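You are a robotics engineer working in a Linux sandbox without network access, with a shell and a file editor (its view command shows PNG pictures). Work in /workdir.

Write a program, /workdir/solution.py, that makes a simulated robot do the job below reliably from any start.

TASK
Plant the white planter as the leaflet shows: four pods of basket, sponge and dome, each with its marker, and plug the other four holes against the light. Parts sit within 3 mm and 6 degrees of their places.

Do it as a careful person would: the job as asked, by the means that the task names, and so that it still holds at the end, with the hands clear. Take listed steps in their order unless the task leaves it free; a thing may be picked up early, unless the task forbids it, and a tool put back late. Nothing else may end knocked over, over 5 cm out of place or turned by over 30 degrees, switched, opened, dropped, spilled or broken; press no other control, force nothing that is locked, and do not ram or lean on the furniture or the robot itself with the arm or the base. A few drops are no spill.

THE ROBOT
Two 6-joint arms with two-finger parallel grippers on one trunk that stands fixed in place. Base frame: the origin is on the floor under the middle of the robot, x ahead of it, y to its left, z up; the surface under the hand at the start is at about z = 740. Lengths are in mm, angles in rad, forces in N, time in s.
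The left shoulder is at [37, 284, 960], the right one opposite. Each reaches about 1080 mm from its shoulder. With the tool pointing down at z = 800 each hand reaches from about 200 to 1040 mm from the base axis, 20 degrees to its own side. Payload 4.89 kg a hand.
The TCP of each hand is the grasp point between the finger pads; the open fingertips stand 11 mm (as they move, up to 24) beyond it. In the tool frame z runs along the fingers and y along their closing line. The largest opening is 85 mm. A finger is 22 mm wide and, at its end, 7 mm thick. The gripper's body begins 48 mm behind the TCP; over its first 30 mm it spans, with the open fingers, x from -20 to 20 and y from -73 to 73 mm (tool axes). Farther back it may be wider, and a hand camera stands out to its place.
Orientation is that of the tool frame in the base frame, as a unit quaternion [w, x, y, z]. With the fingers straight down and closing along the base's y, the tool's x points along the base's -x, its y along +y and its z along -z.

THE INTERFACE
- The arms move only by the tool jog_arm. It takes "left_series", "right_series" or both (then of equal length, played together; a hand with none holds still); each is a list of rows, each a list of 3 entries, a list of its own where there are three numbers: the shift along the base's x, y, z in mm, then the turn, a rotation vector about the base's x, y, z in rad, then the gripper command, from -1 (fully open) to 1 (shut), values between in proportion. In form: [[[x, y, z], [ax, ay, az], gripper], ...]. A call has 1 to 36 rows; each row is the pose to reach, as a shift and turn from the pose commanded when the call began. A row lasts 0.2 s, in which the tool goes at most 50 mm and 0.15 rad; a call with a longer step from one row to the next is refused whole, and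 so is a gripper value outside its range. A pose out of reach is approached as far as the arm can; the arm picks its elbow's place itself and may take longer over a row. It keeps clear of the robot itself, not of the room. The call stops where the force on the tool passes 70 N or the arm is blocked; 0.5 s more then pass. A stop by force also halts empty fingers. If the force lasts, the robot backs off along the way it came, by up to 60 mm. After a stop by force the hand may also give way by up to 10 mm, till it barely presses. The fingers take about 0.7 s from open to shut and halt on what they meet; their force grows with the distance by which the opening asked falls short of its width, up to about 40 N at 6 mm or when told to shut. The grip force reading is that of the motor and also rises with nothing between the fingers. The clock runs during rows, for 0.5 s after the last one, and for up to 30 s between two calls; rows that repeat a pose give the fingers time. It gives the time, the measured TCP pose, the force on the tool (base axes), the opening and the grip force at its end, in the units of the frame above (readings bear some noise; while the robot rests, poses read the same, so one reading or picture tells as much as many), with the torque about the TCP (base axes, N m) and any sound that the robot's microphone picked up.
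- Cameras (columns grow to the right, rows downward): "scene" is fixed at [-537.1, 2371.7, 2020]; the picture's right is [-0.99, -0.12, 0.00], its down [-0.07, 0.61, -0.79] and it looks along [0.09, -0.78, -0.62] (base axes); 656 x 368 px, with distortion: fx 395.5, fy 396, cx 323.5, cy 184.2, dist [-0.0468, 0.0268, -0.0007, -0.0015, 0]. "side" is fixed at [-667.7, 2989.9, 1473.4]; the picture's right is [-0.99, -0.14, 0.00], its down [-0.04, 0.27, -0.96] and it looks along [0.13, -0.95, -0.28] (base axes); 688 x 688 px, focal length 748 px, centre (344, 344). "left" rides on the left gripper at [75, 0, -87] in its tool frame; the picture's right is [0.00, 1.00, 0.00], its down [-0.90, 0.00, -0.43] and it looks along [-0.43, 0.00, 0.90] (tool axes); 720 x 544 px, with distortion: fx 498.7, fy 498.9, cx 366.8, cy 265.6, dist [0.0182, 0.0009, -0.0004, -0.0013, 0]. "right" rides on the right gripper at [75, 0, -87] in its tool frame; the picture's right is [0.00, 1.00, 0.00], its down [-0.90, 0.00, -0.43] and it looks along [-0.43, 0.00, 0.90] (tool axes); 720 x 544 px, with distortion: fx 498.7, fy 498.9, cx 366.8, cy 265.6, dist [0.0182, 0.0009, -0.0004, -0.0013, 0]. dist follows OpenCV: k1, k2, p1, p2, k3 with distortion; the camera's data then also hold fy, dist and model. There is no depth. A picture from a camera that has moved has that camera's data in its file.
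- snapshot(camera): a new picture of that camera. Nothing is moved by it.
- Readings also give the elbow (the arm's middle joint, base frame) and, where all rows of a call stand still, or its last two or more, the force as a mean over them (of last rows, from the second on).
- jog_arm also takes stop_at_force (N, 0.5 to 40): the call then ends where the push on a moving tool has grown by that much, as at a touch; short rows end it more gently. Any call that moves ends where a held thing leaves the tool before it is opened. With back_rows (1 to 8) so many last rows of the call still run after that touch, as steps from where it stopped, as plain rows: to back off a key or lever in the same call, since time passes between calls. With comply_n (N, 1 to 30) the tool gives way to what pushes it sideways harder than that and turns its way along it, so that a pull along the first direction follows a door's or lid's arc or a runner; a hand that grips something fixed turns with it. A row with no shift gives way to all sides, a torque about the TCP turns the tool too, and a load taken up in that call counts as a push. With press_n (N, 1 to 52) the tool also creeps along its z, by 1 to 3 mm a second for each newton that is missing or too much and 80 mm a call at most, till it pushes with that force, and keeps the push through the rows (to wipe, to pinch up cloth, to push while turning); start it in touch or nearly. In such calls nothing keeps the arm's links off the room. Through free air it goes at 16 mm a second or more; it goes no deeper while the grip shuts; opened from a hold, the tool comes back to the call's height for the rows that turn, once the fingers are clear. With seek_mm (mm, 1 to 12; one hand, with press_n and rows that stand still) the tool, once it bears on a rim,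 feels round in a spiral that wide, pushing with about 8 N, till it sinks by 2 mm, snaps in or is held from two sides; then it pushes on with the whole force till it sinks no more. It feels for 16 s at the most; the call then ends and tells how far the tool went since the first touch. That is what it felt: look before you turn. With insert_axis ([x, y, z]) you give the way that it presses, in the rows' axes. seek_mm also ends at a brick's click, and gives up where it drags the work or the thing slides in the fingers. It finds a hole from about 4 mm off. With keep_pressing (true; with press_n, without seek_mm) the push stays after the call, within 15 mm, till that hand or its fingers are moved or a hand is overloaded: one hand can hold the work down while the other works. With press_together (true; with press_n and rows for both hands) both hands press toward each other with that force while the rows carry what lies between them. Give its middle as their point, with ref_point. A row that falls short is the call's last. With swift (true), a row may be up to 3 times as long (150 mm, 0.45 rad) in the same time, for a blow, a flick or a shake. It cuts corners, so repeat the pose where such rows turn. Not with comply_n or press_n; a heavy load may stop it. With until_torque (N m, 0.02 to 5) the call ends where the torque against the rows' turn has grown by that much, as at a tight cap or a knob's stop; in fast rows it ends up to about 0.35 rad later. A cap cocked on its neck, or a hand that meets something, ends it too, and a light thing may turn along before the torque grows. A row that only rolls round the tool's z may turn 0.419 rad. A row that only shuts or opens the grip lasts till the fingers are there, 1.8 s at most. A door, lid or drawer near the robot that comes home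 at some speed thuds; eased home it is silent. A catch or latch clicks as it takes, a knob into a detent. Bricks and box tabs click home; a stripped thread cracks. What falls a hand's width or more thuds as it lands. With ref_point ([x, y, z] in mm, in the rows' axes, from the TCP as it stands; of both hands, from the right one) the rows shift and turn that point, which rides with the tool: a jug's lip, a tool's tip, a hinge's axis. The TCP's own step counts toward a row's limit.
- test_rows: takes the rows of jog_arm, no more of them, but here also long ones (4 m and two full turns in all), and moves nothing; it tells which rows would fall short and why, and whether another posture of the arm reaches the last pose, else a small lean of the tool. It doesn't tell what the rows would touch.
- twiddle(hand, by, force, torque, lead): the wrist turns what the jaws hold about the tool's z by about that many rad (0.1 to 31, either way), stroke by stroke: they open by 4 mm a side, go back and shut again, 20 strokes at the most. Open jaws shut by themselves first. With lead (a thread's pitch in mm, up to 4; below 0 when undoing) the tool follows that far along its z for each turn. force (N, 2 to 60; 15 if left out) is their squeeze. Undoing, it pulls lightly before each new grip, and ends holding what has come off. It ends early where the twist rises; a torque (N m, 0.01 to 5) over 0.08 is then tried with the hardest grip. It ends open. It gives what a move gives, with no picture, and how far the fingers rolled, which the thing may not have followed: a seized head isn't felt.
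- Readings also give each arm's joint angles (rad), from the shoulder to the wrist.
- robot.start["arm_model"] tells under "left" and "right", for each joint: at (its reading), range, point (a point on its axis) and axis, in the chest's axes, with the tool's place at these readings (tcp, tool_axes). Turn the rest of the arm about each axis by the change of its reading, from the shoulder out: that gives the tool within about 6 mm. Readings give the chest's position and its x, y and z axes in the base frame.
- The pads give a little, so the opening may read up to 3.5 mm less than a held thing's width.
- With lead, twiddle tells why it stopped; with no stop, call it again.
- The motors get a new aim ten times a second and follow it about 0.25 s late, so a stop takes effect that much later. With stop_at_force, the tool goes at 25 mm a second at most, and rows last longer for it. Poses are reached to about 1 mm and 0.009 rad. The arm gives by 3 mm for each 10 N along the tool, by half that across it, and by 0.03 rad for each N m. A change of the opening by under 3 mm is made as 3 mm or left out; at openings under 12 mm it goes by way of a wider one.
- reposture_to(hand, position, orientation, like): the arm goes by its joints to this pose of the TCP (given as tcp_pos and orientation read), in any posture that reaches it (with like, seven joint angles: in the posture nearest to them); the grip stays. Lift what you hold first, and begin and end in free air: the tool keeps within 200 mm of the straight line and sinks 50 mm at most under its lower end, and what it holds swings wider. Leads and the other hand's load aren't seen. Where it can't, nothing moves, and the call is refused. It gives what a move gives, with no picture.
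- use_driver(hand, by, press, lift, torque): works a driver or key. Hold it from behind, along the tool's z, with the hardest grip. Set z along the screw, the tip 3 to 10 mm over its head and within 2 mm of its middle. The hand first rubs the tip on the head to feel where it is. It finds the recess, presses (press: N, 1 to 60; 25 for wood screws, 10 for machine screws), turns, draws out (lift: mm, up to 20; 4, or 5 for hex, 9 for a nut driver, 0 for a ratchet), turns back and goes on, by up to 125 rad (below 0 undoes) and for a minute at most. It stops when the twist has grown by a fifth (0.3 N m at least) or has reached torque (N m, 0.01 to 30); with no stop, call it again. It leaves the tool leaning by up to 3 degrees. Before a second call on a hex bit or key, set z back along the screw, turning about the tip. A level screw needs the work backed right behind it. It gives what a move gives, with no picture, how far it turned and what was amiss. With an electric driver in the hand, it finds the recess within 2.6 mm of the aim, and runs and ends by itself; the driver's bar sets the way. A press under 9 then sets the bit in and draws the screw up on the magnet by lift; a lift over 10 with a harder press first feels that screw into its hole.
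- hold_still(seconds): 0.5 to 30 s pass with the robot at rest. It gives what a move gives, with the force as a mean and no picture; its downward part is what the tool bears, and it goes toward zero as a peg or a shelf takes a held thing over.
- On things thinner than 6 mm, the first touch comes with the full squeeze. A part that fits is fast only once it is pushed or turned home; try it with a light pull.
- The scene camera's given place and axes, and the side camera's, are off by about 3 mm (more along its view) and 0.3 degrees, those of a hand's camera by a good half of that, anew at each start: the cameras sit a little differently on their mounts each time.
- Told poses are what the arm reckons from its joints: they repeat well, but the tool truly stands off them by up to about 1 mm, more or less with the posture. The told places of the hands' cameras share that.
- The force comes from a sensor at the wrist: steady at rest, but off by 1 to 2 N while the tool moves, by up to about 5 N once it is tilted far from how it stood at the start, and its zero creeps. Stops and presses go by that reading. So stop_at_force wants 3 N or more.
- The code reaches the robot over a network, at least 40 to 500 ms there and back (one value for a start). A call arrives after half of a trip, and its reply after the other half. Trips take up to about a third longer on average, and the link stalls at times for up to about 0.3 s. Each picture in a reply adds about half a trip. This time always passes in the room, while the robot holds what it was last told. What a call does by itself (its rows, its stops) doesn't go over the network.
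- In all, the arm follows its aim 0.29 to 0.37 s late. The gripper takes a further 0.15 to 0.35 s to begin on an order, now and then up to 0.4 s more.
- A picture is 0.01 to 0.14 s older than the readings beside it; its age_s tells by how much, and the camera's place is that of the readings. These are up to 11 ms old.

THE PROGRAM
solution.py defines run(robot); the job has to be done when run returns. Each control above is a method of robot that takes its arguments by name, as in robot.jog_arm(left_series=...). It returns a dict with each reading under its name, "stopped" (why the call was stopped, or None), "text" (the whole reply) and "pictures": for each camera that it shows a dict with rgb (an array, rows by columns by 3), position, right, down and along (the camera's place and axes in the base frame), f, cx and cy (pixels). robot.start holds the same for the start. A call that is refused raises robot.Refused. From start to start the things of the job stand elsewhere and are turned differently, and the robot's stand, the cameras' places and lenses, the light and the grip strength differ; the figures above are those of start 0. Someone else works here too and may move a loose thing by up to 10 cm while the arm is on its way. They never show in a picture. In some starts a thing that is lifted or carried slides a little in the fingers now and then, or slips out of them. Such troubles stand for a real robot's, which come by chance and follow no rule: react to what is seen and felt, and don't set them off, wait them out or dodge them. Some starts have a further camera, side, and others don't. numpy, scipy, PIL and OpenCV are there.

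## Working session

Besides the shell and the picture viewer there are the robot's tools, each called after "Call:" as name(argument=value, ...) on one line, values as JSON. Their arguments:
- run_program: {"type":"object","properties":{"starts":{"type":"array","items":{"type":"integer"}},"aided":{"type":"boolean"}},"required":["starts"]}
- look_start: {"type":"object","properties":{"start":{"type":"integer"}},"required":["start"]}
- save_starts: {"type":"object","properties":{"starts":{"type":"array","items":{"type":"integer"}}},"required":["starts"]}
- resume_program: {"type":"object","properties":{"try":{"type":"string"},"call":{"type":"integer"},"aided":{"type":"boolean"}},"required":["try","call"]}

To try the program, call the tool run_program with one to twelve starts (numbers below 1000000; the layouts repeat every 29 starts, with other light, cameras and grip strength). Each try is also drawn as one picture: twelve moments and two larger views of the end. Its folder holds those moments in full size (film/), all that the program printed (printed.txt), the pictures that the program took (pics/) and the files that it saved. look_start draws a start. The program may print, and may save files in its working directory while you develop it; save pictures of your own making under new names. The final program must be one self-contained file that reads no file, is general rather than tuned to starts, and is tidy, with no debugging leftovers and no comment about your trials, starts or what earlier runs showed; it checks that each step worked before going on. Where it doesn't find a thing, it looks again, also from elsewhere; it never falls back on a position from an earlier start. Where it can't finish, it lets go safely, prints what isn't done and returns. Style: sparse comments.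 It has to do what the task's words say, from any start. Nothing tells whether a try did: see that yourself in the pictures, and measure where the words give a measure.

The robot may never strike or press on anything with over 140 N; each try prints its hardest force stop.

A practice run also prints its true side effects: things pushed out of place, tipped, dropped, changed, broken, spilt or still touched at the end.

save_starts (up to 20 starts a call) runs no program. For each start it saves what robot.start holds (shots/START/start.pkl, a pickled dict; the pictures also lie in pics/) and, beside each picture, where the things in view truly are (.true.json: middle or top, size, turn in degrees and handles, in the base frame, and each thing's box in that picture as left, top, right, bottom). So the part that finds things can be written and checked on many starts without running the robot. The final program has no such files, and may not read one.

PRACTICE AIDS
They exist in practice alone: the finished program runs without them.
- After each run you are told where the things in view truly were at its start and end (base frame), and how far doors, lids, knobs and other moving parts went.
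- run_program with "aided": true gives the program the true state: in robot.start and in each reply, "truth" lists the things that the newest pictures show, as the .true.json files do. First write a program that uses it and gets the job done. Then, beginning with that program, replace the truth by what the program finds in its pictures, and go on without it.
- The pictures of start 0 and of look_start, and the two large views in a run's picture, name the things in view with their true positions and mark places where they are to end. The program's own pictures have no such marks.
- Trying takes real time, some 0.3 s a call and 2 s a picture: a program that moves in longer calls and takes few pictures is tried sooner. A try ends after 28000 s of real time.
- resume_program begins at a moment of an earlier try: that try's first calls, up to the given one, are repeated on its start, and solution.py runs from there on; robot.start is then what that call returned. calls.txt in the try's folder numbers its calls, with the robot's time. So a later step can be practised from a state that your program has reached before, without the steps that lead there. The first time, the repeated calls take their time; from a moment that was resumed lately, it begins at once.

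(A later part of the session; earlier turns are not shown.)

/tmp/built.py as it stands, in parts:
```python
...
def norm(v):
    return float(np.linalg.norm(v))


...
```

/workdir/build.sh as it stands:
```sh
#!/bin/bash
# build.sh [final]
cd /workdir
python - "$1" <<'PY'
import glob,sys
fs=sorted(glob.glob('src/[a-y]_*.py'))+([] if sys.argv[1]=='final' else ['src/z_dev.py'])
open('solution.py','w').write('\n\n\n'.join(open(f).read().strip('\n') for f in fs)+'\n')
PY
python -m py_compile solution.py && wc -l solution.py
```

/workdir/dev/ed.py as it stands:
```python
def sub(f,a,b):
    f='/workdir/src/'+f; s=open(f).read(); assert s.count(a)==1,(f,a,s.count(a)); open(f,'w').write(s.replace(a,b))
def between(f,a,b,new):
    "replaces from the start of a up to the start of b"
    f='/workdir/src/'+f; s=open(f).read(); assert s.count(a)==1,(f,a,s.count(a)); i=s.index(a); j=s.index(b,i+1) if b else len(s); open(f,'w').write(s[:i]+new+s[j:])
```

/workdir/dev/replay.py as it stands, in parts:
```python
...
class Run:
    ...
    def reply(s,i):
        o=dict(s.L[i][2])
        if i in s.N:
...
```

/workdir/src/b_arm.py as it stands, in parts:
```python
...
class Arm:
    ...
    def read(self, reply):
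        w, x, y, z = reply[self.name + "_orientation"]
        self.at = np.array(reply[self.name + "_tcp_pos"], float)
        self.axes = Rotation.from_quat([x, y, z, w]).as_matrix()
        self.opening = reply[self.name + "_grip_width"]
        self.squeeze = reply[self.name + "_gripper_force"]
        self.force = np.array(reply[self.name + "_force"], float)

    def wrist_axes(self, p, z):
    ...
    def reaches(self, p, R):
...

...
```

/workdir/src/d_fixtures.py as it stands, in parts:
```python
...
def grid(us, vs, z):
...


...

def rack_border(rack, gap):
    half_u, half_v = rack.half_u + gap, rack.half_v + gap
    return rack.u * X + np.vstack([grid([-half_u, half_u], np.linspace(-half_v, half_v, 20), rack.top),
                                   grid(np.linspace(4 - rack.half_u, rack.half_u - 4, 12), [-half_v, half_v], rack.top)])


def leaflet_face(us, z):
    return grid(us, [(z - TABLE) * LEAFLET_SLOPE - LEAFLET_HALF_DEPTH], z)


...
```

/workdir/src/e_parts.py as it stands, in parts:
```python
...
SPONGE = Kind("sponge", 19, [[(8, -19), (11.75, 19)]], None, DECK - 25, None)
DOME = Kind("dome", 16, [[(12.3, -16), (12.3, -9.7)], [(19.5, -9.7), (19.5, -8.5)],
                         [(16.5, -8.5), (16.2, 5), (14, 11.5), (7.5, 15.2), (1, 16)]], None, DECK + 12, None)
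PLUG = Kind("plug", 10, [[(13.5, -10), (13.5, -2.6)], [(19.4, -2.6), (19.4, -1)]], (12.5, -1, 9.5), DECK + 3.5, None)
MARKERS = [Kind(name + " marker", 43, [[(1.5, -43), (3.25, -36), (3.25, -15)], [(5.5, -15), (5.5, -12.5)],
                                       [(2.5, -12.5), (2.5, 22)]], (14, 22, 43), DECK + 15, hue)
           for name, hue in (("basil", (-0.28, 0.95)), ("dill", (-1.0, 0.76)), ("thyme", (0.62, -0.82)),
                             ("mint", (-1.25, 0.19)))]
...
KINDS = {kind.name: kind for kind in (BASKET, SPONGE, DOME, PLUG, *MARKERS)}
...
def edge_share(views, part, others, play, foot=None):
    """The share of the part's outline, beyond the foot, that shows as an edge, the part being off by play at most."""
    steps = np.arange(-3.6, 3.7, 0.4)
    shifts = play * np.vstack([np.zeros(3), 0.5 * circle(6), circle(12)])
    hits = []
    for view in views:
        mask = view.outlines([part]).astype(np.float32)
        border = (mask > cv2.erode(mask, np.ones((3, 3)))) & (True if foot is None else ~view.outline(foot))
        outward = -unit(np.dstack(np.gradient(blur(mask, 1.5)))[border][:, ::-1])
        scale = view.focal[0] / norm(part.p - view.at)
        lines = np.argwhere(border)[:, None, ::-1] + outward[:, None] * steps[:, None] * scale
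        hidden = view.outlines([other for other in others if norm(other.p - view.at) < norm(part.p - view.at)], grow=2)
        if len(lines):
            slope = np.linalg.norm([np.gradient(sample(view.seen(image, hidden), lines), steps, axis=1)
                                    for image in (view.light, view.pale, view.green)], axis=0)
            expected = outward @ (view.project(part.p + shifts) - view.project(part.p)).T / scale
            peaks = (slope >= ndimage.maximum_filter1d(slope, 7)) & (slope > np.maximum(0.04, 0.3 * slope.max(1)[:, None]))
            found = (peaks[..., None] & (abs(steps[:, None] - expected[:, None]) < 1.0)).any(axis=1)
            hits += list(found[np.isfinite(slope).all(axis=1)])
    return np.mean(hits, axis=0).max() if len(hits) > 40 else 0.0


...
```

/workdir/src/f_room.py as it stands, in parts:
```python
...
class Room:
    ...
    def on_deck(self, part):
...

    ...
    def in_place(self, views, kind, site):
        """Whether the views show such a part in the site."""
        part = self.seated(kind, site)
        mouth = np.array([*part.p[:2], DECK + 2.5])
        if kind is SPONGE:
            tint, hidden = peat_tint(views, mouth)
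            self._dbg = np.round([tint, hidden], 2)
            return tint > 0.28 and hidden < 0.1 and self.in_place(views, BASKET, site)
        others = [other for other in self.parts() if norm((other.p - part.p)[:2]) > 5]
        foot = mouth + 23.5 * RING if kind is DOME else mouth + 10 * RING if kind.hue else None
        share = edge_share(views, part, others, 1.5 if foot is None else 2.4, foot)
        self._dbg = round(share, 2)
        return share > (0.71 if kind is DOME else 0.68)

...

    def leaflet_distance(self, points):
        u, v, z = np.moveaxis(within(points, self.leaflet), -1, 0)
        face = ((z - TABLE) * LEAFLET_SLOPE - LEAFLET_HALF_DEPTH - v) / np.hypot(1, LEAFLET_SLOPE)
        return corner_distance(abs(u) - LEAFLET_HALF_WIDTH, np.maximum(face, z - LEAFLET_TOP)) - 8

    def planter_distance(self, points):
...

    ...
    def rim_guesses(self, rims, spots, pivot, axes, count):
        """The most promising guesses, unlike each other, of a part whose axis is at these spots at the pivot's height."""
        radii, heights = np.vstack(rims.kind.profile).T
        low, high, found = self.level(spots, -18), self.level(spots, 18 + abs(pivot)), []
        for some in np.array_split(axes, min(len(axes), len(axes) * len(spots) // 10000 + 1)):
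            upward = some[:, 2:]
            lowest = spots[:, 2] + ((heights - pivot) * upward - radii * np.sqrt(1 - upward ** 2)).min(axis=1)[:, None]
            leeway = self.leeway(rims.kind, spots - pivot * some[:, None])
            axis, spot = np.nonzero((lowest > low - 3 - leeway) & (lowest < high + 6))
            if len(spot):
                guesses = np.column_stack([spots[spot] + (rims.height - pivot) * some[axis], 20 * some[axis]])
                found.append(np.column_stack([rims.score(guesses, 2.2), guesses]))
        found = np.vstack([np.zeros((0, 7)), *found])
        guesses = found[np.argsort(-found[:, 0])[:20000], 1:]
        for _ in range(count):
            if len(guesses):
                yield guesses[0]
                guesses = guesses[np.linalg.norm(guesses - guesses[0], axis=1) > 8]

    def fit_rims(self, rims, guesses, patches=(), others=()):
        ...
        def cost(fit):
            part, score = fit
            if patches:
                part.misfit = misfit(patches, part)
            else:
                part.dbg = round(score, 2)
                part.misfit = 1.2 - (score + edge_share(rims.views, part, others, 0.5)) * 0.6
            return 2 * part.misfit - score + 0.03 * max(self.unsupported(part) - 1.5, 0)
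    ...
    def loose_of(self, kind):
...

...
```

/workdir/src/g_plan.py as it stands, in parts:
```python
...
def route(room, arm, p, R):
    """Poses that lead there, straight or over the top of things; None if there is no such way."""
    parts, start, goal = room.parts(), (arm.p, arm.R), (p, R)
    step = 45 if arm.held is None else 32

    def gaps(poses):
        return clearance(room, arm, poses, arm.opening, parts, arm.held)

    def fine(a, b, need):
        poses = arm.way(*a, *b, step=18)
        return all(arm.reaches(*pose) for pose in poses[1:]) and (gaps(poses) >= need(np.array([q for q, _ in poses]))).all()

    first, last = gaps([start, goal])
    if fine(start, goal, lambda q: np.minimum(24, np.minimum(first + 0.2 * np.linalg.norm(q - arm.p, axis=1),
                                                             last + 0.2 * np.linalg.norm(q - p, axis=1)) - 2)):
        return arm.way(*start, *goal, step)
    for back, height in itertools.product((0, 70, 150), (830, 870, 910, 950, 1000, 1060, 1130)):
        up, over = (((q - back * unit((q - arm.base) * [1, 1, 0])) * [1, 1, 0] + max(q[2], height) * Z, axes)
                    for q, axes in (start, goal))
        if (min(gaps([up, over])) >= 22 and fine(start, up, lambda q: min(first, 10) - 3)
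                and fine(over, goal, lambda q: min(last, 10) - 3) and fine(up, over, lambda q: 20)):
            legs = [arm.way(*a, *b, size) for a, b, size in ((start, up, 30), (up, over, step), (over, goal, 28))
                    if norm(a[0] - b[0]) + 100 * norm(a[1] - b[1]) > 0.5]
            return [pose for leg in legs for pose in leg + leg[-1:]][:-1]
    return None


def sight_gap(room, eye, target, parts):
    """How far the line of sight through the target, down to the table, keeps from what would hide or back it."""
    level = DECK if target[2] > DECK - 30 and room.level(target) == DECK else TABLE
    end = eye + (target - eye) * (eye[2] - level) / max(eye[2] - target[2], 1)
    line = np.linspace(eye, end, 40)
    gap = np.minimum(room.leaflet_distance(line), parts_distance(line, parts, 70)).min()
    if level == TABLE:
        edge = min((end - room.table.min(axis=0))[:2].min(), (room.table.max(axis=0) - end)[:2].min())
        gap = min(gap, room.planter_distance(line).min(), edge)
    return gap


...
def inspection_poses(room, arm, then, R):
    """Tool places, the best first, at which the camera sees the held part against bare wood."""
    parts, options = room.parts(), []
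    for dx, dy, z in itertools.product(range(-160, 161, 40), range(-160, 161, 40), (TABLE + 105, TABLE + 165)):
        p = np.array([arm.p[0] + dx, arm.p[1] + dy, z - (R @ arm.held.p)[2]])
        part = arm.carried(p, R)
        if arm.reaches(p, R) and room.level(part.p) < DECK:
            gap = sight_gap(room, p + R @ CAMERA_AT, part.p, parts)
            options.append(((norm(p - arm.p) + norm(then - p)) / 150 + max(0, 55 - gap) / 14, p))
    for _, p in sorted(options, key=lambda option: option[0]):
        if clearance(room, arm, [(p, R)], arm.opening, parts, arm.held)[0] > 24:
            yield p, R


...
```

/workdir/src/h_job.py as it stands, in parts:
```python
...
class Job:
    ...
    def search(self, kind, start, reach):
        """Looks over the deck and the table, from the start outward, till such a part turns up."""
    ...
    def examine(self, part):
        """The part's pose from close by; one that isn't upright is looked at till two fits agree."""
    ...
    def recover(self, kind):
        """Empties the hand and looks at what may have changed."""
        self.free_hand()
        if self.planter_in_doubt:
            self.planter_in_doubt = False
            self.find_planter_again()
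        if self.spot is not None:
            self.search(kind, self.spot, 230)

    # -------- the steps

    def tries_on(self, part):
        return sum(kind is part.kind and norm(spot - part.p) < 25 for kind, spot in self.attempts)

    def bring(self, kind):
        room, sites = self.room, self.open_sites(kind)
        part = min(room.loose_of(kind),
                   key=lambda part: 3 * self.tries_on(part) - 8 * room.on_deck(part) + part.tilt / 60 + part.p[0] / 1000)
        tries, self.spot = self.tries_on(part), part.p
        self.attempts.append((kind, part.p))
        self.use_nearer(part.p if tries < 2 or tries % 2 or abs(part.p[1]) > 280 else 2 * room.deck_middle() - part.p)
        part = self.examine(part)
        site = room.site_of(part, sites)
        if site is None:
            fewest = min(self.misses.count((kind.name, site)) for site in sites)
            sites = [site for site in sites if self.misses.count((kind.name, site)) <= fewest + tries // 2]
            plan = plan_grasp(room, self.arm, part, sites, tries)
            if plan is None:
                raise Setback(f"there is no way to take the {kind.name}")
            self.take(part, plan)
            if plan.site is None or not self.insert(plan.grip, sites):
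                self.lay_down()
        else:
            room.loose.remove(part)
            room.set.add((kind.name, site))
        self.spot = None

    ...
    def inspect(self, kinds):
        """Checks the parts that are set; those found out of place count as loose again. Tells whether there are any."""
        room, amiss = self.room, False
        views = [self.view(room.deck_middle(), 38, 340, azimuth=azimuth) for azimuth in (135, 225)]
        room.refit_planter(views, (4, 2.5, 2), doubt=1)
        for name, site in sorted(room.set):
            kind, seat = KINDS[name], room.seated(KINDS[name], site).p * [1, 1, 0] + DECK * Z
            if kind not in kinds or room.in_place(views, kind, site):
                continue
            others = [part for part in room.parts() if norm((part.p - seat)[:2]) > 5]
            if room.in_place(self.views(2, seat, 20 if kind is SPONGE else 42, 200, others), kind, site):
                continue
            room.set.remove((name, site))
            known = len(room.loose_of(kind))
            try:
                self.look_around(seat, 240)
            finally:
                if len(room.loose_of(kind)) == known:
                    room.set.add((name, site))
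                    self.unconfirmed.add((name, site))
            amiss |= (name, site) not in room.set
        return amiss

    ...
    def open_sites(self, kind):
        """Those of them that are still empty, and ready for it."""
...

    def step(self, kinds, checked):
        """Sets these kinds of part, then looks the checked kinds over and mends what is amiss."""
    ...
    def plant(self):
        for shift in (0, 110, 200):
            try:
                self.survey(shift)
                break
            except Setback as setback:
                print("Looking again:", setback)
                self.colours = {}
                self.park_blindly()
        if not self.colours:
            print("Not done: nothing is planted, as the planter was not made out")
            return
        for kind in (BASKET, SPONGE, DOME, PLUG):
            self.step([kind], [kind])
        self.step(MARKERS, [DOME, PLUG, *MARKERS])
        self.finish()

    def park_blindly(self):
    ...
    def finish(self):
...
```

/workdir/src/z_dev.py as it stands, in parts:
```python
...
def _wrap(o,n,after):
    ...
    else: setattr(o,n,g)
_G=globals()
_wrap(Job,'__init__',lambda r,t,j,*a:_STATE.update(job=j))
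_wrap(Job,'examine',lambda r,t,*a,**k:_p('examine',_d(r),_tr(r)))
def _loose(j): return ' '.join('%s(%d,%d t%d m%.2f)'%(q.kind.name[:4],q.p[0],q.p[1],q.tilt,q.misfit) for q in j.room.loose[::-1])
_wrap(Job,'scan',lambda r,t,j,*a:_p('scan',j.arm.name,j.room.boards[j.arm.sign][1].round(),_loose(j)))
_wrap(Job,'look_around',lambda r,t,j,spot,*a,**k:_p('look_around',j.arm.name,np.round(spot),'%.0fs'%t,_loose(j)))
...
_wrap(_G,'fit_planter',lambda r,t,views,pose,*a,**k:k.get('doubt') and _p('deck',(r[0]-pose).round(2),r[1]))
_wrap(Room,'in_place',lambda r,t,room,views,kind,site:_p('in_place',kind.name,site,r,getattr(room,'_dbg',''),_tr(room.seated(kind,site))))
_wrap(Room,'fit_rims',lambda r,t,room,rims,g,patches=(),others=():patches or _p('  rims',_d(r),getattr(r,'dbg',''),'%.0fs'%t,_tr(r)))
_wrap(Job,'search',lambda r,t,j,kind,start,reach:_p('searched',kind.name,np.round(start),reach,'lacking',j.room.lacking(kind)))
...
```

```bash
cd /workdir/dev; python - <<'E'
from ed import *
sub('b_arm.py','''        self.force = np.array(reply[self.name + "_force"], float)\n''','')
sub('f_room.py','''            self._dbg = np.round([tint, hidden], 2)\n''','')
sub('f_room.py','''        self._dbg = round(share, 2)\n''','')
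sub('f_room.py','''                part.dbg = round(score, 2)\n''','')
between('d_fixtures.py','def rack_border','def leaflet_face','''def rack_border(rack, gap):
    half_u, half_v = rack.half_u + gap, rack.half_v + gap
    sides = grid([-half_u, half_u], np.linspace(-half_v, half_v, 20), rack.top)
    ends = grid(np.linspace(4 - rack.half_u, rack.half_u - 4, 12), [-half_v, half_v], rack.top)
    return rack.u * X + np.vstack([sides, ends])


''')
sub('e_parts.py','''            peaks = (slope >= ndimage.maximum_filter1d(slope, 7)) & (slope > np.maximum(0.04, 0.3 * slope.max(1)[:, None]))
''','''            least = np.maximum(0.04, 0.3 * slope.max(axis=1, keepdims=True))
            peaks = (slope >= ndimage.maximum_filter1d(slope, 7)) & (slope > least)
''')
sub('f_room.py','''"""The most promising guesses, unlike each other, of a part whose axis is at these spots at the pivot's height."""''',
 '''"""The best guesses, unlike each other, of a part whose axis is at these spots at the pivot's height."""''')
sub('g_plan.py','''        return all(arm.reaches(*pose) for pose in poses[1:]) and (gaps(poses) >= need(np.array([q for q, _ in poses]))).all()
''','''        places = np.array([q for q, _ in poses])
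        return all(arm.reaches(*pose) for pose in poses[1:]) and (gaps(poses) >= need(places)).all()

    def tapered(places):
        return np.minimum(24, np.minimum(first + 0.2 * np.linalg.norm(places - arm.p, axis=1),
                                         last + 0.2 * np.linalg.norm(places - p, axis=1)) - 2)
''')
sub('g_plan.py','''    if fine(start, goal, lambda q: np.minimum(24, np.minimum(first + 0.2 * np.linalg.norm(q - arm.p, axis=1),
                                                             last + 0.2 * np.linalg.norm(q - p, axis=1)) - 2)):
''','''    if fine(start, goal, tapered):
''')
sub('g_plan.py','''        edge = min((end - room.table.min(axis=0))[:2].min(), (room.table.max(axis=0) - end)[:2].min())
        gap = min(gap, room.planter_distance(line).min(), edge)
''','''        gap = min(gap, room.planter_distance(line).min(), room.edge_distance(end))
''')
sub('g_plan.py','''            options.append(((norm(p - arm.p) + norm(then - p)) / 150 + max(0, 55 - gap) / 14, p))
''','''            cost = (norm(p - arm.p) + norm(then - p)) / 150 + max(0, 55 - gap) / 14
            options.append((cost + max(0, 150 - room.edge_distance(part.p)) / 100, p))
''')
sub('f_room.py','''    def leaflet_distance(self, points):''','''    def edge_distance(self, point):
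        return min((point - self.table.min(axis=0))[:2].min(), (self.table.max(axis=0) - point)[:2].min())

    def leaflet_distance(self, points):''')
sub('h_job.py','''        part = min(room.loose_of(kind),
                   key=lambda part: 3 * self.tries_on(part) - 8 * room.on_deck(part) + part.tilt / 60 + part.p[0] / 1000)
''','''        part = min(room.loose_of(kind), key=self.awkwardness)
''')
sub('h_job.py','''    def bring(self, kind):''','''    def awkwardness(self, part):
        return 3 * self.tries_on(part) - 8 * self.room.on_deck(part) + part.tilt / 60 + part.p[0] / 1000

    def bring(self, kind):''')
sub('h_job.py','''        if self.spot is not None:
            self.search(kind, self.spot, 230)
''','''        if self.spot is not None:
            for part in self.room.loose_of(kind):
                if norm(part.p - self.spot) < 25:
                    with contextlib.suppress(Setback):
                        self.examine(part)
            self.search(kind, self.spot, 230)
''')
sub('h_job.py','''        self.step(MARKERS, [DOME, PLUG, *MARKERS])
        self.finish()
''','''        on_top = [DOME, PLUG, *MARKERS]
        self.step(MARKERS, on_top)
        if any(self.open_sites(kind) for kind in KINDS.values()):
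            self.step(KINDS.values(), on_top)
        self.finish()
''')
sub('z_dev.py','''_G=globals()
''','''_G=globals()
_wrap(Arm,'read',lambda r,t,a,reply:setattr(a,'force',np.array(reply[a.name+'_force'],float)))
_wrap(_G,'edge_share',lambda r,t,*a,**k:_STATE.update(share=round(float(r),2)))
_wrap(_G,'peat_tint',lambda r,t,*a,**k:_STATE.update(tint=np.round(r,2)))
''')
sub('z_dev.py',"getattr(room,'_dbg','')","_STATE.get('tint' if kind is SPONGE else 'share')")
sub('z_dev.py',"getattr(r,'dbg',''),","")
E
cd ..; ./build.sh; awk 'length>120{print FILENAME":"FNR": "length}' src/[a-y]*.py; grep -h "in_place" runs/04[01]*/dev.txt | awk '{k=$4; if($5=="marker"){k="marker"; s=$8} else s=$7; if(k!="sponge") print k, s}' | sort | awk '{a[$1]=a[$1]" "$2; n[$1]++} END{for(k in a) print k,n[k],substr(a[k],1,330)}'; grep -h "in_place sponge" runs/04[01]*/dev.txt | awk '{print $6,$7,$8}' | sort | head -8
```

```text
2052 solution.py
basket 160  0.75 0.77 0.78 0.8 0.8 0.82 0.82 0.82 0.82 0.83 0.83 0.83 0.83 0.83 0.84 0.84 0.84 0.84 0.85 0.85 0.85 0.85 0.85 0.86 0.86 0.86 0.86 0.86 0.86 0.86 0.86 0.87 0.87 0.87 0.87 0.87 0.87 0.87 0.87 0.87 0.88 0.88 0.88 0.88 0.88 0.88 0.88 0.88 0.88 0.88 0.88 0.89 0.89 0.89 0.89 0.89 0.89 0.89 0.89 0.89 0.89 0.9 0.9 0.9 0.9 0.9 0.9 0.
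marker 128  0.52 0.52 0.53 0.54 0.57 0.58 0.58 0.59 0.59 0.6 0.6 0.6 0.61 0.61 0.61 0.61 0.63 0.63 0.63 0.63 0.63 0.63 0.64 0.64 0.65 0.66 0.66 0.67 0.67 0.68 0.68 0.68 0.69 0.69 0.7 0.7 0.7 0.71 0.72 0.72 0.73 0.73 0.73 0.73 0.73 0.74 0.74 0.75 0.75 0.75 0.75 0.76 0.76 0.76 0.76 0.76 0.77 0.77 0.77 0.77 0.77 0.77 0.77 0.77 0.78 0.78 0.78 
dome 199  0.0 0.0 0.08 0.1 0.26 0.27 0.34 0.36 0.52 0.57 0.68 0.73 0.77 0.77 0.77 0.77 0.78 0.78 0.78 0.78 0.78 0.79 0.79 0.79 0.79 0.8 0.8 0.8 0.81 0.81 0.81 0.81 0.82 0.83 0.83 0.83 0.84 0.84 0.84 0.84 0.84 0.84 0.84 0.84 0.84 0.85 0.85 0.85 0.85 0.85 0.85 0.85 0.85 0.86 0.86 0.86 0.86 0.86 0.86 0.86 0.86 0.86 0.87 0.87 0.87 0.87 0.87 
plug 184  0.73 0.74 0.75 0.76 0.76 0.76 0.76 0.77 0.77 0.77 0.77 0.77 0.77 0.78 0.78 0.78 0.78 0.78 0.79 0.79 0.79 0.79 0.79 0.79 0.79 0.79 0.79 0.79 0.79 0.8 0.8 0.8 0.8 0.8 0.8 0.8 0.8 0.8 0.8 0.8 0.81 0.81 0.81 0.81 0.81 0.81 0.81 0.81 0.81 0.81 0.81 0.81 0.81 0.81 0.82 0.82 0.82 0.82 0.82 0.82 0.82 0.82 0.82 0.82 0.82 0.82 0.82 0.82 
True 0.77 
True 0.8 
True 0.82 
True 0.82 
True 0.82 
True 0.83 
True 0.83 
True 0.83 
```

```bash
cd /workdir/dev; python - <<'E'
from ed import *
sub('h_job.py','''            if kind not in kinds or room.in_place(views, kind, site):
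                continue
''','''            if kind not in kinds:
                continue
            self.unconfirmed.discard((name, site))
            if room.in_place(views, kind, site):
                continue
''')
E
cd ..; ./build.sh
```

```text
2055 solution.py
```

Call:
run_program(starts=[174,175,176,177,178,179,180,181,183,184,185,186])

```text
start 174: the program ran to its end; ended at 1049 s after 477 calls; force stops 0; side effects: none; picture: runs/042_start174/film.png
truly, at the start (base frame, mm): white planter middle [622.0, -27.0, 787.0], turned -92.0 degrees; pod basket middle [514.0, 239.0, 773.0], turned -110.0 degrees; sown peat sponge middle [517.0, 385.0, 750.0], turned 177.0 degrees; pod dome middle [495.0, -172.0, 756.0], turned 31.0 degrees; hole plug middle [529.0, -290.0, 759.0], turned 65.0 degrees; basil marker middle [551.0, -384.0, 794.0], turned -90.0 degrees; pod basket middle [632.0, 217.0, 773.0], turned -109.0 degrees; sown peat sponge middle [690.0, 382.0, 750.0], turned -22.0 degrees; pod dome middle [602.0, -252.0, 765.0], turned 154.0 degrees; hole plug middle [623.0, -317.0, 759.0], turned -65.0 degrees; dill marker middle [623.0, -384.0, 794.0], turned -90.0 degrees; pod basket middle [702.0, 213.0, 773.0], turned -102.0 degrees; sown peat sponge middle [695.0, 326.0, 768.0], turned -90.0 degrees; pod dome middle [695.0, -244.0, 765.0], turned -90.0 degrees; hole plug middle [695.0, -317.0, 759.0], turned -40.0 degrees; thyme marker middle [695.0, -384.0, 794.0], turned -90.0 degrees
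truly, at the end (base frame, mm): white planter middle [622.0, -27.0, 787.0], turned -92.0 degrees; pod basket middle [596.0, 94.0, 810.0], turned -123.0 degrees; sown peat sponge middle [656.0, 19.0, 807.0], turned 13.0 degrees; pod dome middle [590.0, -50.0, 844.0], turned 53.0 degrees; hole plug middle [660.0, 92.0, 835.0], turned 88.0 degrees; pod basket middle [589.0, -50.0, 810.0], turned -140.0 degrees; sown peat sponge middle [651.0, -124.0, 807.0], turned -171.0 degrees; pod dome middle [650.0, -124.0, 844.0], turned 141.0 degrees; hole plug middle [593.0, 22.0, 835.0], turned 88.0 degrees; pod basket middle [657.0, 20.0, 810.0], turned -129.0 degrees; sown peat sponge middle [596.0, 94.0, 807.0], turned -108.0 degrees; pod dome middle [657.0, 20.0, 844.0], turned -50.0 degrees; hole plug middle [653.0, -52.0, 835.0], turned 87.0 degrees; pod basket middle [650.0, -125.0, 810.0], turned 34.0 degrees; sown peat sponge middle [589.0, -49.0, 807.0], turned 114.0 degrees; pod dome middle [596.0, 93.0, 844.0], turned 14.0 degrees
350 Trying again: the plug is no longer where it was

start 175: the program ran to its end; ended at 1169 s after 489 calls; force stops 0; side effects: none; picture: runs/042_start175/film.png
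truly, at the start (base frame, mm): white planter middle [546.0, 10.0, 787.0], turned -81.0 degrees; pod basket middle [359.0, 188.0, 755.0], turned -42.0 degrees; sown peat sponge middle [449.0, 360.0, 768.0], turned -55.0 degrees; pod dome middle [413.0, -203.0, 759.0], turned 73.0 degrees; pod basket middle [473.0, 251.0, 773.0], turned -90.0 degrees; sown peat sponge middle [488.0, 382.0, 750.0], turned -157.0 degrees; pod dome middle [479.0, -260.0, 765.0], turned -91.0 degrees; hole plug middle [477.0, -333.0, 759.0], turned -66.0 degrees; pod basket middle [545.0, 251.0, 773.0], turned -90.0 degrees; sown peat sponge middle [545.0, 326.0, 768.0], turned -90.0 degrees; pod dome middle [551.0, -234.0, 765.0], turned -69.0 degrees; hole plug middle [549.0, -335.0, 759.0], turned -41.0 degrees; thyme marker middle [547.0, -402.0, 794.0], turned -91.0 degrees; pod basket middle [617.0, 251.0, 773.0], turned -90.0 degrees; sown peat sponge middle [617.0, 326.0, 768.0], turned -90.0 degrees; pod dome middle [623.0, -263.0, 765.0], turned -91.0 degrees
truly, at the end (base frame, mm): white planter middle [546.0, 10.0, 787.0], turned -81.0 degrees; pod basket middle [594.0, -80.0, 810.0], turned -15.0 degrees; sown peat sponge middle [495.0, 123.0, 807.0], turned -76.0 degrees; pod dome middle [569.0, 62.0, 844.0], turned 22.0 degrees; hole plug middle [558.0, 133.0, 835.0], turned -81.0 degrees; pod basket middle [496.0, 123.0, 810.0], turned -111.0 degrees; sown peat sponge middle [593.0, -80.0, 807.0], turned 127.0 degrees; pod dome middle [519.0, -20.0, 844.0], turned -68.0 degrees; hole plug middle [506.0, 51.0, 835.0], turned 99.0 degrees; pod basket middle [569.0, 62.0, 810.0], turned -111.0 degrees; sown peat sponge middle [570.0, 62.0, 807.0], turned -110.0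 degrees; pod dome middle [593.0, -79.0, 844.0], turned -46.0 degrees; hole plug middle [581.0, -9.0, 835.0], turned 99.0 degrees; pod basket middle [519.0, -19.0, 810.0], turned -126.0 degrees; sown peat sponge middle [520.0, -19.0, 807.0], turned -126.0 degrees; pod dome middle [495.0, 123.0, 844.0], turned -53.0 degrees

start 176: the program ran to its end; ended at 1302 s after 526 calls; force stops 0; side effects: none; picture: runs/042_start176/film.png
truly, at the start (base frame, mm): white planter middle [505.0, -2.0, 787.0], turned -65.0 degrees; pod basket middle [398.0, 217.0, 773.0], turned -112.0 degrees; sown peat sponge middle [370.0, 308.0, 768.0], turned -43.0 degrees; pod basket middle [473.0, 251.0, 773.0], turned -90.0 degrees; sown peat sponge middle [473.0, 326.0, 768.0], turned -90.0 degrees; pod dome middle [468.0, -250.0, 765.0], turned -86.0 degrees; hole plug middle [473.0, -322.0, 759.0], turned -61.0 degrees; pod basket middle [550.0, 285.0, 773.0], turned 76.0 degrees; sown peat sponge middle [538.0, 386.0, 750.0], turned 19.0 degrees; pod dome middle [540.0, -245.0, 765.0], turned -86.0 degrees; hole plug middle [545.0, -317.0, 759.0], turned -36.0 degrees; thyme marker middle [549.0, -384.0, 794.0], turned -86.0 degrees; pod basket middle [617.0, 251.0, 773.0], turned -90.0 degrees; sown peat sponge middle [617.0, 326.0, 768.0], turned -90.0 degrees; pod dome middle [611.0, -240.0, 765.0], turned -86.0 degrees; hole plug middle [616.0, -312.0, 759.0], turned -11.0 degrees
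truly, at the end (base frame, mm): white planter middle [505.0, -2.0, 787.0], turned -65.0 degrees; pod basket middle [426.0, 93.0, 810.0], turned -131.0 degrees; sown peat sponge middle [426.0, 92.0, 807.0], turned -60.0 degrees; pod dome middle [486.0, -39.0, 844.0], turned 78.0 degrees; hole plug middle [483.0, 120.0, 835.0], turned -65.0 degrees; pod basket middle [514.0, 55.0, 810.0], turned -110.0 degrees; pod dome middle [575.0, -75.0, 844.0], turned -59.0 degrees; pod basket middle [487.0, -38.0, 810.0], turned 35.0 degrees; sown peat sponge middle [575.0, -76.0, 807.0], turned -53.0 degrees; pod dome middle [426.0, 94.0, 844.0], turned -44.0 degrees; hole plug middle [517.0, -103.0, 835.0], turned -65.0 degrees; thyme marker middle [500.0, -66.0, 847.0], turned -65.0 degrees; pod basket middle [575.0, -76.0, 810.0], turned -125.0 degrees; sown peat sponge middle [487.0, -38.0, 807.0], turned -125.0 degrees; pod dome middle [514.0, 55.0, 844.0], turned -44.0 degrees; hole plug middle [545.0, -10.0, 835.0], turned 115.0 degrees

start 177: the program ran to its end; ended at 1240 s after 516 calls; force stops 0; side effects: none; picture: runs/042_start177/film.png
truly, at the start (base frame, mm): white planter middle [717.0, -12.0, 787.0], turned 103.0 degrees; pod basket middle [516.0, 259.0, 752.0], turned 70.0 degrees; sown peat sponge middle [582.0, 286.0, 768.0], turned -5.0 degrees; pod dome middle [568.0, -119.0, 757.0], turned -170.0 degrees; hole plug middle [544.0, -309.0, 751.0], turned -63.0 degrees; basil marker middle [601.0, -384.0, 794.0], turned -90.0 degrees; pod basket middle [673.0, 251.0, 773.0], turned -90.0 degrees; sown peat sponge middle [646.0, 356.0, 768.0], turned -56.0 degrees; pod dome middle [644.0, -249.0, 765.0], turned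 -64.0 degrees; hole plug middle [673.0, -317.0, 759.0], turned -65.0 degrees; dill marker middle [673.0, -384.0, 794.0], turned -90.0 degrees; pod basket middle [745.0, 251.0, 773.0], turned -90.0 degrees; sown peat sponge middle [745.0, 326.0, 768.0], turned -90.0 degrees; pod dome middle [745.0, -244.0, 765.0], turned -90.0 degrees; hole plug middle [745.0, -317.0, 759.0], turned -40.0 degrees; thyme marker middle [745.0, -384.0, 794.0], turned -90.0 degrees
truly, at the end (base frame, mm): white planter middle [717.0, -12.0, 787.0], turned 103.0 degrees; pod basket middle [696.0, -64.0, 810.0], turned -164.0 degrees; sown peat sponge middle [774.0, -120.0, 807.0], turned -29.0 degrees; pod dome middle [742.0, 20.0, 844.0], turned -167.0 degrees; basil marker middle [767.0, -90.0, 847.0], turned 103.0 degrees; pod basket middle [664.0, 76.0, 810.0], turned -107.0 degrees; sown peat sponge middle [664.0, 76.0, 807.0], turned -74.0 degrees; pod dome middle [696.0, -64.0, 844.0], turned -52.0 degrees; dill marker middle [689.0, -34.0, 847.0], turned 104.0 degrees; pod basket middle [743.0, 20.0, 810.0], turned -107.0 degrees; sown peat sponge middle [743.0, 20.0, 807.0], turned -107.0 degrees; pod dome middle [775.0, -120.0, 844.0], turned -77.0 degrees; hole plug middle [759.0, -49.0, 835.0], turned 103.0 degrees; thyme marker middle [735.0, 51.0, 847.0], turned 103.0 degrees; pod basket middle [774.0, -120.0, 810.0], turned 147.0 degrees; sown peat sponge middle [696.0, -65.0, 807.0], turned -122.0 degrees

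start 178: the program ran to its end; ended at 1101 s after 465 calls; force stops 0; side effects: none; picture: runs/042_start178/film.png
truly, at the start (base frame, mm): white planter middle [592.0, 8.0, 787.0], turned 9.0 degrees; pod basket middle [468.0, 247.0, 773.0], turned 24.0 degrees; sown peat sponge middle [519.0, 360.0, 768.0], turned -4.0 degrees; hole plug middle [501.0, -317.0, 759.0], turned -90.0 degrees; basil marker middle [501.0, -384.0, 794.0], turned -90.0 degrees; pod basket middle [573.0, 251.0, 773.0], turned -90.0 degrees; sown peat sponge middle [573.0, 326.0, 768.0], turned -90.0 degrees; pod dome middle [551.0, -188.0, 760.0], turned 110.0 degrees; hole plug middle [564.0, -284.0, 759.0], turned -88.0 degrees; dill marker middle [573.0, -384.0, 794.0], turned -90.0 degrees; pod basket middle [645.0, 251.0, 773.0], turned -90.0 degrees; sown peat sponge middle [645.0, 326.0, 768.0], turned -90.0 degrees; pod dome middle [604.0, -189.0, 759.0], turned 172.0 degrees; hole plug middle [641.0, -285.0, 759.0], turned -117.0 degrees; thyme marker middle [645.0, -384.0, 794.0], turned -90.0 degrees; pod basket middle [730.0, 172.0, 764.0], turned -138.0 degrees
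truly, at the end (base frame, mm): white planter middle [592.0, 8.0, 787.0], turned 9.0 degrees; pod basket middle [479.0, -42.0, 810.0], turned -9.0 degrees; sown peat sponge middle [480.0, -42.0, 807.0], turned -30.0 degrees; pod dome middle [479.0, -42.0, 844.0], turned 86.0 degrees; basil marker middle [510.0, -37.0, 847.0], turned 9.0 degrees; pod basket middle [541.0, 32.0, 810.0], turned -111.0 degrees; sown peat sponge middle [541.0, 33.0, 807.0], turned -111.0 degrees; pod dome middle [683.0, 54.0, 844.0], turned 80.0 degrees; hole plug middle [692.0, -9.0, 835.0], turned 9.0 degrees; dill marker middle [571.0, 36.0, 847.0], turned 9.0 degrees; pod basket middle [683.0, 54.0, 810.0], turned -111.0 degrees; sown peat sponge middle [683.0, 54.0, 807.0], turned -111.0 degrees; pod dome middle [541.0, 32.0, 844.0], turned 117.0 degrees; thyme marker middle [652.0, -16.0, 847.0], turned 9.0 degrees; pod basket middle [622.0, -20.0, 810.0], turned -109.0 degrees; sown peat sponge middle [622.0, -19.0, 807.0], turned -109.0 degrees
101 Trying again: the basket is no longer where it was

start 179: the program ran to its end; ended at 1252 s after 540 calls; force stops 0; side effects: none; picture: runs/042_start179/film.png
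truly, at the start (base frame, mm): white planter middle [656.0, -24.0, 787.0], turned -19.0 degrees; pod basket middle [514.0, 182.0, 755.0], turned -32.0 degrees; sown peat sponge middle [588.0, 380.0, 750.0], turned -179.0 degrees; pod dome middle [528.0, -192.0, 760.0], turned -36.0 degrees; hole plug middle [536.0, -311.0, 759.0], turned 66.0 degrees; basil marker middle [551.0, -384.0, 794.0], turned -90.0 degrees; pod basket middle [623.0, 245.0, 773.0], turned -91.0 degrees; sown peat sponge middle [625.0, 320.0, 768.0], turned -91.0 degrees; pod dome middle [614.0, -212.0, 765.0], turned -156.0 degrees; hole plug middle [623.0, -317.0, 759.0], turned -65.0 degrees; dill marker middle [623.0, -384.0, 794.0], turned -90.0 degrees; pod basket middle [695.0, 244.0, 773.0], turned -91.0 degrees; sown peat sponge middle [729.0, 378.0, 750.0], turned -3.0 degrees; pod dome middle [702.0, -189.0, 759.0], turned -13.0 degrees; hole plug middle [695.0, -317.0, 759.0], turned -40.0 degrees; thyme marker middle [695.0, -384.0, 794.0], turned -90.0 degrees
truly, at the end (base frame, mm): white planter middle [656.0, -24.0, 787.0], turned -19.0 degrees; pod basket middle [759.0, -26.0, 810.0], turned -74.0 degrees; sown peat sponge middle [668.0, -62.0, 807.0], turned 95.0 degrees; pod dome middle [759.0, -26.0, 844.0], turned -87.0 degrees; hole plug middle [737.0, -86.0, 835.0], turned -19.0 degrees; basil marker middle [563.0, -24.0, 847.0], turned -20.0 degrees; pod basket middle [534.0, -14.0, 810.0], turned -125.0 degrees; sown peat sponge middle [534.0, -15.0, 807.0], turned -126.0 degrees; pod dome middle [534.0, -14.0, 844.0], turned -128.0 degrees; hole plug middle [601.0, -38.0, 835.0], turned -19.0 degrees; dill marker middle [651.0, 12.0, 847.0], turned -20.0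 degrees; pod basket middle [622.0, 22.0, 810.0], turned -110.0 degrees; sown peat sponge middle [759.0, -25.0, 807.0], turned -115.0 degrees; pod dome middle [669.0, -62.0, 844.0], turned -78.0 degrees; hole plug middle [690.0, -2.0, 835.0], turned -20.0 degrees; thyme marker middle [698.0, -73.0, 847.0], turned -19.0 degrees
233 Trying again: the dome is no longer where it was

start 180: the program ran to its end; ended at 1169 s after 490 calls; force stops 0; side effects: none; picture: runs/042_start180/film.png
truly, at the start (base frame, mm): white planter middle [525.0, 19.0, 787.0], turned -104.0 degrees; pod basket middle [451.0, 251.0, 773.0], turned -90.0 degrees; sown peat sponge middle [451.0, 326.0, 768.0], turned -90.0 degrees; pod dome middle [452.0, -230.0, 765.0], turned -95.0 degrees; hole plug middle [415.0, -293.0, 759.0], turned -28.0 degrees; pod basket middle [523.0, 251.0, 773.0], turned -90.0 degrees; sown peat sponge middle [490.0, 390.0, 750.0], turned -173.0 degrees; pod dome middle [524.0, -236.0, 765.0], turned -95.0 degrees; hole plug middle [518.0, -309.0, 759.0], turned -70.0 degrees; dill marker middle [512.0, -376.0, 794.0], turned -95.0 degrees; pod basket middle [595.0, 251.0, 773.0], turned -90.0 degrees; sown peat sponge middle [589.0, 382.0, 750.0], turned 1.0 degrees; pod dome middle [618.0, -184.0, 756.0], turned 95.0 degrees; hole plug middle [590.0, -315.0, 759.0], turned -45.0 degrees; thyme marker middle [584.0, -382.0, 794.0], turned -95.0 degrees; pod basket middle [667.0, 251.0, 773.0], turned -90.0 degrees
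truly, at the end (base frame, mm): white planter middle [525.0, 18.0, 787.0], turned -104.0 degrees; pod basket middle [523.0, 142.0, 810.0], turned -104.0 degrees; sown peat sponge middle [567.0, 57.0, 807.0], turned 129.0 degrees; pod dome middle [487.0, 3.0, 844.0], turned -66.0 degrees; hole plug middle [505.0, 71.0, 835.0], turned 76.0 degrees; pod basket middle [488.0, 3.0, 810.0], turned -139.0 degrees; sown peat sponge middle [533.0, -83.0, 807.0], turned 85.0 degrees; pod dome middle [533.0, -82.0, 844.0], turned -81.0 degrees; hole plug middle [584.0, 126.0, 835.0], turned 78.0 degrees; pod basket middle [567.0, 57.0, 810.0], turned -119.0 degrees; sown peat sponge middle [488.0, 3.0, 807.0], turned -135.0 degrees; pod dome middle [568.0, 58.0, 844.0], turned 31.0 degrees; hole plug middle [471.0, -67.0, 835.0], turned 76.0 degrees; pod basket middle [533.0, -83.0, 810.0], turned -119.0 degrees; sown peat sponge middle [523.0, 142.0, 807.0], turned -105.0 degrees; pod dome middle [522.0, 142.0, 844.0], turned -137.0 degrees
134 Trying again: the sponge slipped out of the fingers

start 181: the program ran to its end; ended at 1433 s after 573 calls; force stops 0; side effects: none; picture: runs/042_start181/film.png
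truly, at the start (base frame, mm): white planter middle [554.0, -25.0, 787.0], turned -82.0 degrees; pod basket middle [451.0, 201.0, 773.0], turned -90.0 degrees; sown peat sponge middle [421.0, 344.0, 750.0], turned -8.0 degrees; pod dome middle [465.0, -226.0, 756.0], turned 1.0 degrees; hole plug middle [417.0, -382.0, 759.0], turned -63.0 degrees; basil marker middle [441.0, -438.0, 794.0], turned -90.0 degrees; pod basket middle [523.0, 201.0, 773.0], turned -90.0 degrees; sown peat sponge middle [527.0, 332.0, 750.0], turned -176.0 degrees; pod dome middle [512.0, -298.0, 765.0], turned -90.0 degrees; hole plug middle [512.0, -371.0, 759.0], turned -65.0 degrees; dill marker middle [513.0, -438.0, 794.0], turned -90.0 degrees; pod basket middle [595.0, 201.0, 773.0], turned -90.0 degrees; sown peat sponge middle [606.0, 332.0, 750.0], turned 169.0 degrees; pod dome middle [596.0, -229.0, 756.0], turned -170.0 degrees; hole plug middle [573.0, -383.0, 759.0], turned -174.0 degrees; thyme marker middle [585.0, -438.0, 794.0], turned -90.0 degrees
truly, at the end (base frame, mm): white planter middle [554.0, -25.0, 787.0], turned -82.0 degrees; pod basket middle [506.0, 89.0, 810.0], turned -112.0 degrees; sown peat sponge middle [579.0, 26.0, 807.0], turned 172.0 degrees; pod dome middle [526.0, -55.0, 844.0], turned 23.0 degrees; hole plug middle [570.0, 98.0, 835.0], turned 98.0 degrees; basil marker middle [511.0, 58.0, 847.0], turned -83.0 degrees; pod basket middle [579.0, 26.0, 810.0], turned -112.0 degrees; sown peat sponge middle [526.0, -54.0, 807.0], turned 88.0 degrees; pod dome middle [599.0, -117.0, 844.0], turned -66.0 degrees; hole plug middle [589.0, -45.0, 835.0], turned -82.0 degrees; dill marker middle [584.0, -5.0, 847.0], turned -82.0 degrees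; pod basket middle [526.0, -54.0, 810.0], turned -148.0 degrees; sown peat sponge middle [599.0, -116.0, 807.0], turned 44.0 degrees; pod dome middle [507.0, 88.0, 844.0], turned 153.0 degrees; hole plug middle [517.0, 17.0, 835.0], turned 98.0 degrees; thyme marker middle [530.0, -84.0, 847.0], turned -83.0 degrees
276 Trying again: the fingers met something on the way to the dome
312 Trying again: the plug is no longer where it was
361 Trying again: the plug slipped out of the fingers
414 Trying again: the plug slipped out of the fingers

start 183: the program ran to its end; ended at 1131 s after 511 calls; force stops 0; side effects: none; picture: runs/042_start183/film.png
truly, at the start (base frame, mm): white planter middle [539.0, -52.0, 787.0], turned -8.0 degrees; pod basket middle [368.0, 167.0, 752.0], turned -76.0 degrees; sown peat sponge middle [411.0, 247.0, 768.0], turned -179.0 degrees; hole plug middle [417.0, -368.0, 759.0], turned 154.0 degrees; basil marker middle [451.0, -434.0, 794.0], turned -90.0 degrees; pod basket middle [510.0, 137.0, 755.0], turned -95.0 degrees; sown peat sponge middle [512.0, 306.0, 768.0], turned 160.0 degrees; pod dome middle [520.0, -242.0, 760.0], turned -129.0 degrees; hole plug middle [523.0, -367.0, 759.0], turned -65.0 degrees; dill marker middle [523.0, -434.0, 794.0], turned -90.0 degrees; pod basket middle [595.0, 201.0, 773.0], turned -90.0 degrees; sown peat sponge middle [595.0, 276.0, 768.0], turned -90.0 degrees; pod dome middle [604.0, -241.0, 760.0], turned -150.0 degrees; hole plug middle [595.0, -367.0, 759.0], turned -40.0 degrees; thyme marker middle [595.0, -434.0, 794.0], turned -90.0 degrees; pod basket middle [670.0, 92.0, 764.0], turned 70.0 degrees
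truly, at the end (base frame, mm): white planter middle [539.0, -52.0, 787.0], turned -8.0 degrees; pod basket middle [560.0, -88.0, 810.0], turned 125.0 degrees; sown peat sponge middle [418.0, -66.0, 807.0], turned 139.0 degrees; pod dome middle [417.0, -66.0, 844.0], turned 164.0 degrees; hole plug middle [631.0, -98.0, 835.0], turned 171.0 degrees; basil marker middle [448.0, -71.0, 847.0], turned -8.0 degrees; pod basket middle [640.0, -34.0, 810.0], turned -22.0 degrees; sown peat sponge middle [496.0, -13.0, 807.0], turned 110.0 degrees; pod dome middle [497.0, -13.0, 844.0], turned -175.0 degrees; hole plug middle [488.0, -76.0, 835.0], turned -8.0 degrees; dill marker middle [529.0, -18.0, 847.0], turned -8.0 degrees; pod basket middle [418.0, -66.0, 810.0], turned -128.0 degrees; sown peat sponge middle [561.0, -87.0, 807.0], turned -128.0 degrees; pod dome middle [639.0, -34.0, 844.0], turned 164.0 degrees; hole plug middle [569.0, -24.0, 835.0], turned -9.0 degrees; thyme marker middle [591.0, -91.0, 847.0], turned -8.0 degrees

start 184: the program ran to its end; ended at 1082 s after 483 calls; force stops 0; side effects: none; picture: runs/042_start184/film.png
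truly, at the start (base frame, mm): white planter middle [505.0, -60.0, 787.0], turned -38.0 degrees; pod basket middle [401.0, 201.0, 773.0], turned -90.0 degrees; sown peat sponge middle [339.0, 265.0, 750.0], turned -107.0 degrees; pod dome middle [387.0, -280.0, 765.0], turned -171.0 degrees; pod basket middle [473.0, 201.0, 773.0], turned -90.0 degrees; sown peat sponge middle [473.0, 276.0, 768.0], turned -90.0 degrees; pod dome middle [456.0, -301.0, 765.0], turned -88.0 degrees; hole plug middle [458.0, -374.0, 759.0], turned -63.0 degrees; dill marker middle [460.0, -441.0, 794.0], turned -88.0 degrees; pod basket middle [545.0, 201.0, 773.0], turned -90.0 degrees; sown peat sponge middle [545.0, 276.0, 768.0], turned -90.0 degrees; pod dome middle [528.0, -299.0, 765.0], turned -88.0 degrees; hole plug middle [530.0, -372.0, 759.0], turned -38.0 degrees; thyme marker middle [532.0, -439.0, 794.0], turned -88.0 degrees; pod basket middle [617.0, 201.0, 773.0], turned -90.0 degrees; sown peat sponge middle [617.0, 276.0, 768.0], turned -90.0 degrees
truly, at the end (base frame, mm): white planter middle [505.0, -60.0, 787.0], turned -38.0 degrees; pod basket middle [392.0, -11.0, 810.0], turned -128.0 degrees; sown peat sponge middle [601.0, -95.0, 807.0], turned -24.0 degrees; pod dome middle [392.0, -10.0, 844.0], turned -136.0 degrees; pod basket middle [488.0, -5.0, 810.0], turned -128.0 degrees; sown peat sponge middle [392.0, -10.0, 807.0], turned -128.0 degrees; pod dome middle [504.0, -100.0, 844.0], turned -66.0 degrees; hole plug middle [561.0, -144.0, 835.0], turned -38.0 degrees; pod basket middle [504.0, -101.0, 810.0], turned -128.0 degrees; sown peat sponge middle [488.0, -5.0, 807.0], turned -127.0 degrees; pod dome middle [488.0, -5.0, 844.0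], turned -51.0 degrees; hole plug middle [545.0, -49.0, 835.0], turned -38.0 degrees; thyme marker middle [529.0, -120.0, 847.0], turned -38.0 degrees; pod basket middle [601.0, -95.0, 810.0], turned -128.0 degrees; sown peat sponge middle [503.0, -102.0, 807.0], turned -128.0 degrees; pod dome middle [601.0, -95.0, 844.0], turned -66.0 degrees

start 185: the program ran to its end; ended at 1099 s after 471 calls; force stops 0; side effects: none; picture: runs/042_start185/film.png
truly, at the start (base frame, mm): white planter middle [623.0, 1.0, 787.0], turned -90.0 degrees; pod basket middle [493.0, 218.0, 773.0], turned 153.0 degrees; sown peat sponge middle [434.0, 391.0, 750.0], turned -89.0 degrees; pod dome middle [468.0, -154.0, 756.0], turned 103.0 degrees; hole plug middle [485.0, -314.0, 759.0], turned 67.0 degrees; basil marker middle [501.0, -384.0, 794.0], turned -90.0 degrees; pod basket middle [573.0, 251.0, 773.0], turned -90.0 degrees; sown peat sponge middle [594.0, 356.0, 768.0], turned -58.0 degrees; pod dome middle [551.0, -209.0, 765.0], turned 23.0 degrees; hole plug middle [573.0, -317.0, 759.0], turned -65.0 degrees; dill marker middle [573.0, -384.0, 794.0], turned -90.0 degrees; pod basket middle [645.0, 251.0, 773.0], turned -90.0 degrees; sown peat sponge middle [653.0, 372.0, 759.0], turned 69.0 degrees; pod dome middle [645.0, -244.0, 765.0], turned -90.0 degrees; hole plug middle [654.0, -325.0, 759.0], turned 61.0 degrees; thyme marker middle [645.0, -384.0, 794.0], turned -90.0 degrees
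truly, at the end (base frame, mm): white planter middle [623.0, 1.0, 787.0], turned -90.0 degrees; pod basket middle [591.0, 121.0, 810.0], turned 134.0 degrees; sown peat sponge middle [655.0, 49.0, 807.0], turned 131.0 degrees; pod dome middle [655.0, -95.0, 844.0], turned 118.0 degrees; hole plug middle [654.0, 121.0, 835.0], turned 91.0 degrees; pod basket middle [592.0, -24.0, 810.0], turned -120.0 degrees; sown peat sponge middle [591.0, 120.0, 807.0], turned -77.0 degrees; pod dome middle [591.0, -24.0, 844.0], turned 26.0 degrees; hole plug middle [591.0, 48.0, 835.0], turned 91.0 degrees; dill marker middle [655.0, 17.0, 847.0], turned -90.0 degrees; pod basket middle [655.0, 49.0, 810.0], turned -105.0 degrees; sown peat sponge middle [591.0, -24.0, 807.0], turned -23.0 degrees; pod dome middle [655.0, 49.0, 844.0], turned -60.0 degrees; hole plug middle [655.0, -23.0, 835.0], turned 90.0 degrees; thyme marker middle [591.0, -55.0, 847.0], turned -90.0 degrees; pod basket middle [655.0, -95.0, 810.0], turned -120.0 degrees

start 186: the program ran to its end; ended at 1280 s after 532 calls; force stops 0; side effects: none; picture: runs/042_start186/film.png
truly, at the start (base frame, mm): white planter middle [586.0, -8.0, 787.0], turned -85.0 degrees; pod basket middle [455.0, 185.0, 755.0], turned -153.0 degrees; sown peat sponge middle [487.0, 395.0, 750.0], turned 4.0 degrees; pod basket middle [523.0, 251.0, 773.0], turned -90.0 degrees; sown peat sponge middle [523.0, 326.0, 768.0], turned -90.0 degrees; pod basket middle [595.0, 251.0, 773.0], turned -90.0 degrees; sown peat sponge middle [610.0, 359.0, 768.0], turned 34.0 degrees; pod dome middle [603.0, -214.0, 765.0], turned -133.0 degrees; hole plug middle [595.0, -317.0, 759.0], turned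 -40.0 degrees; pod basket middle [667.0, 251.0, 773.0], turned -90.0 degrees; sown peat sponge middle [667.0, 326.0, 768.0], turned -90.0 degrees; pod dome middle [667.0, -244.0, 765.0], turned -90.0 degrees; hole plug middle [667.0, -317.0, 759.0], turned -15.0 degrees; mint marker middle [667.0, -384.0, 794.0], turned -90.0 degrees; dome board middle [559.0, -309.0, 759.0], turned -90.0 degrees; basket board middle [559.0, 286.0, 752.0], turned -90.0 degrees
truly, at the end (base frame, mm): white planter middle [586.0, -8.0, 787.0], turned -85.0 degrees; pod basket middle [626.0, -101.0, 810.0], turned -121.0 degrees; sown peat sponge middle [627.0, -102.0, 807.0], turned -84.0 degrees; hole plug middle [608.0, 114.0, 835.0], turned 95.0 degrees; pod basket middle [545.0, 108.0, 810.0], turned -115.0 degrees; sown peat sponge middle [545.0, 108.0, 807.0], turned -115.0 degrees; pod dome middle [626.0, -101.0, 844.0], turned -70.0 degrees; hole plug middle [563.0, -106.0, 835.0], turned -85.0 degrees; pod basket middle [614.0, 42.0, 810.0], turned -116.0 degrees; sown peat sponge middle [614.0, 42.0, 807.0], turned 13.0 degrees; pod dome middle [545.0, 108.0, 844.0], turned -43.0 degrees; pod basket middle [557.0, -35.0, 810.0], turned -115.0 degrees; sown peat sponge middle [558.0, -35.0, 807.0], turned -115.0 degrees; pod dome middle [615.0, 42.0, 844.0], turned -87.0 degrees; mint marker middle [628.0, -132.0, 847.0], turned -85.0 degrees; dome board middle [559.0, -309.0, 759.0], turned -90.0 degrees
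289 Trying again: the fingers met something on the way to the dome
353 Trying again: the plug slipped out of the fingers
373 Trying again: the plug slipped out of the fingers
```

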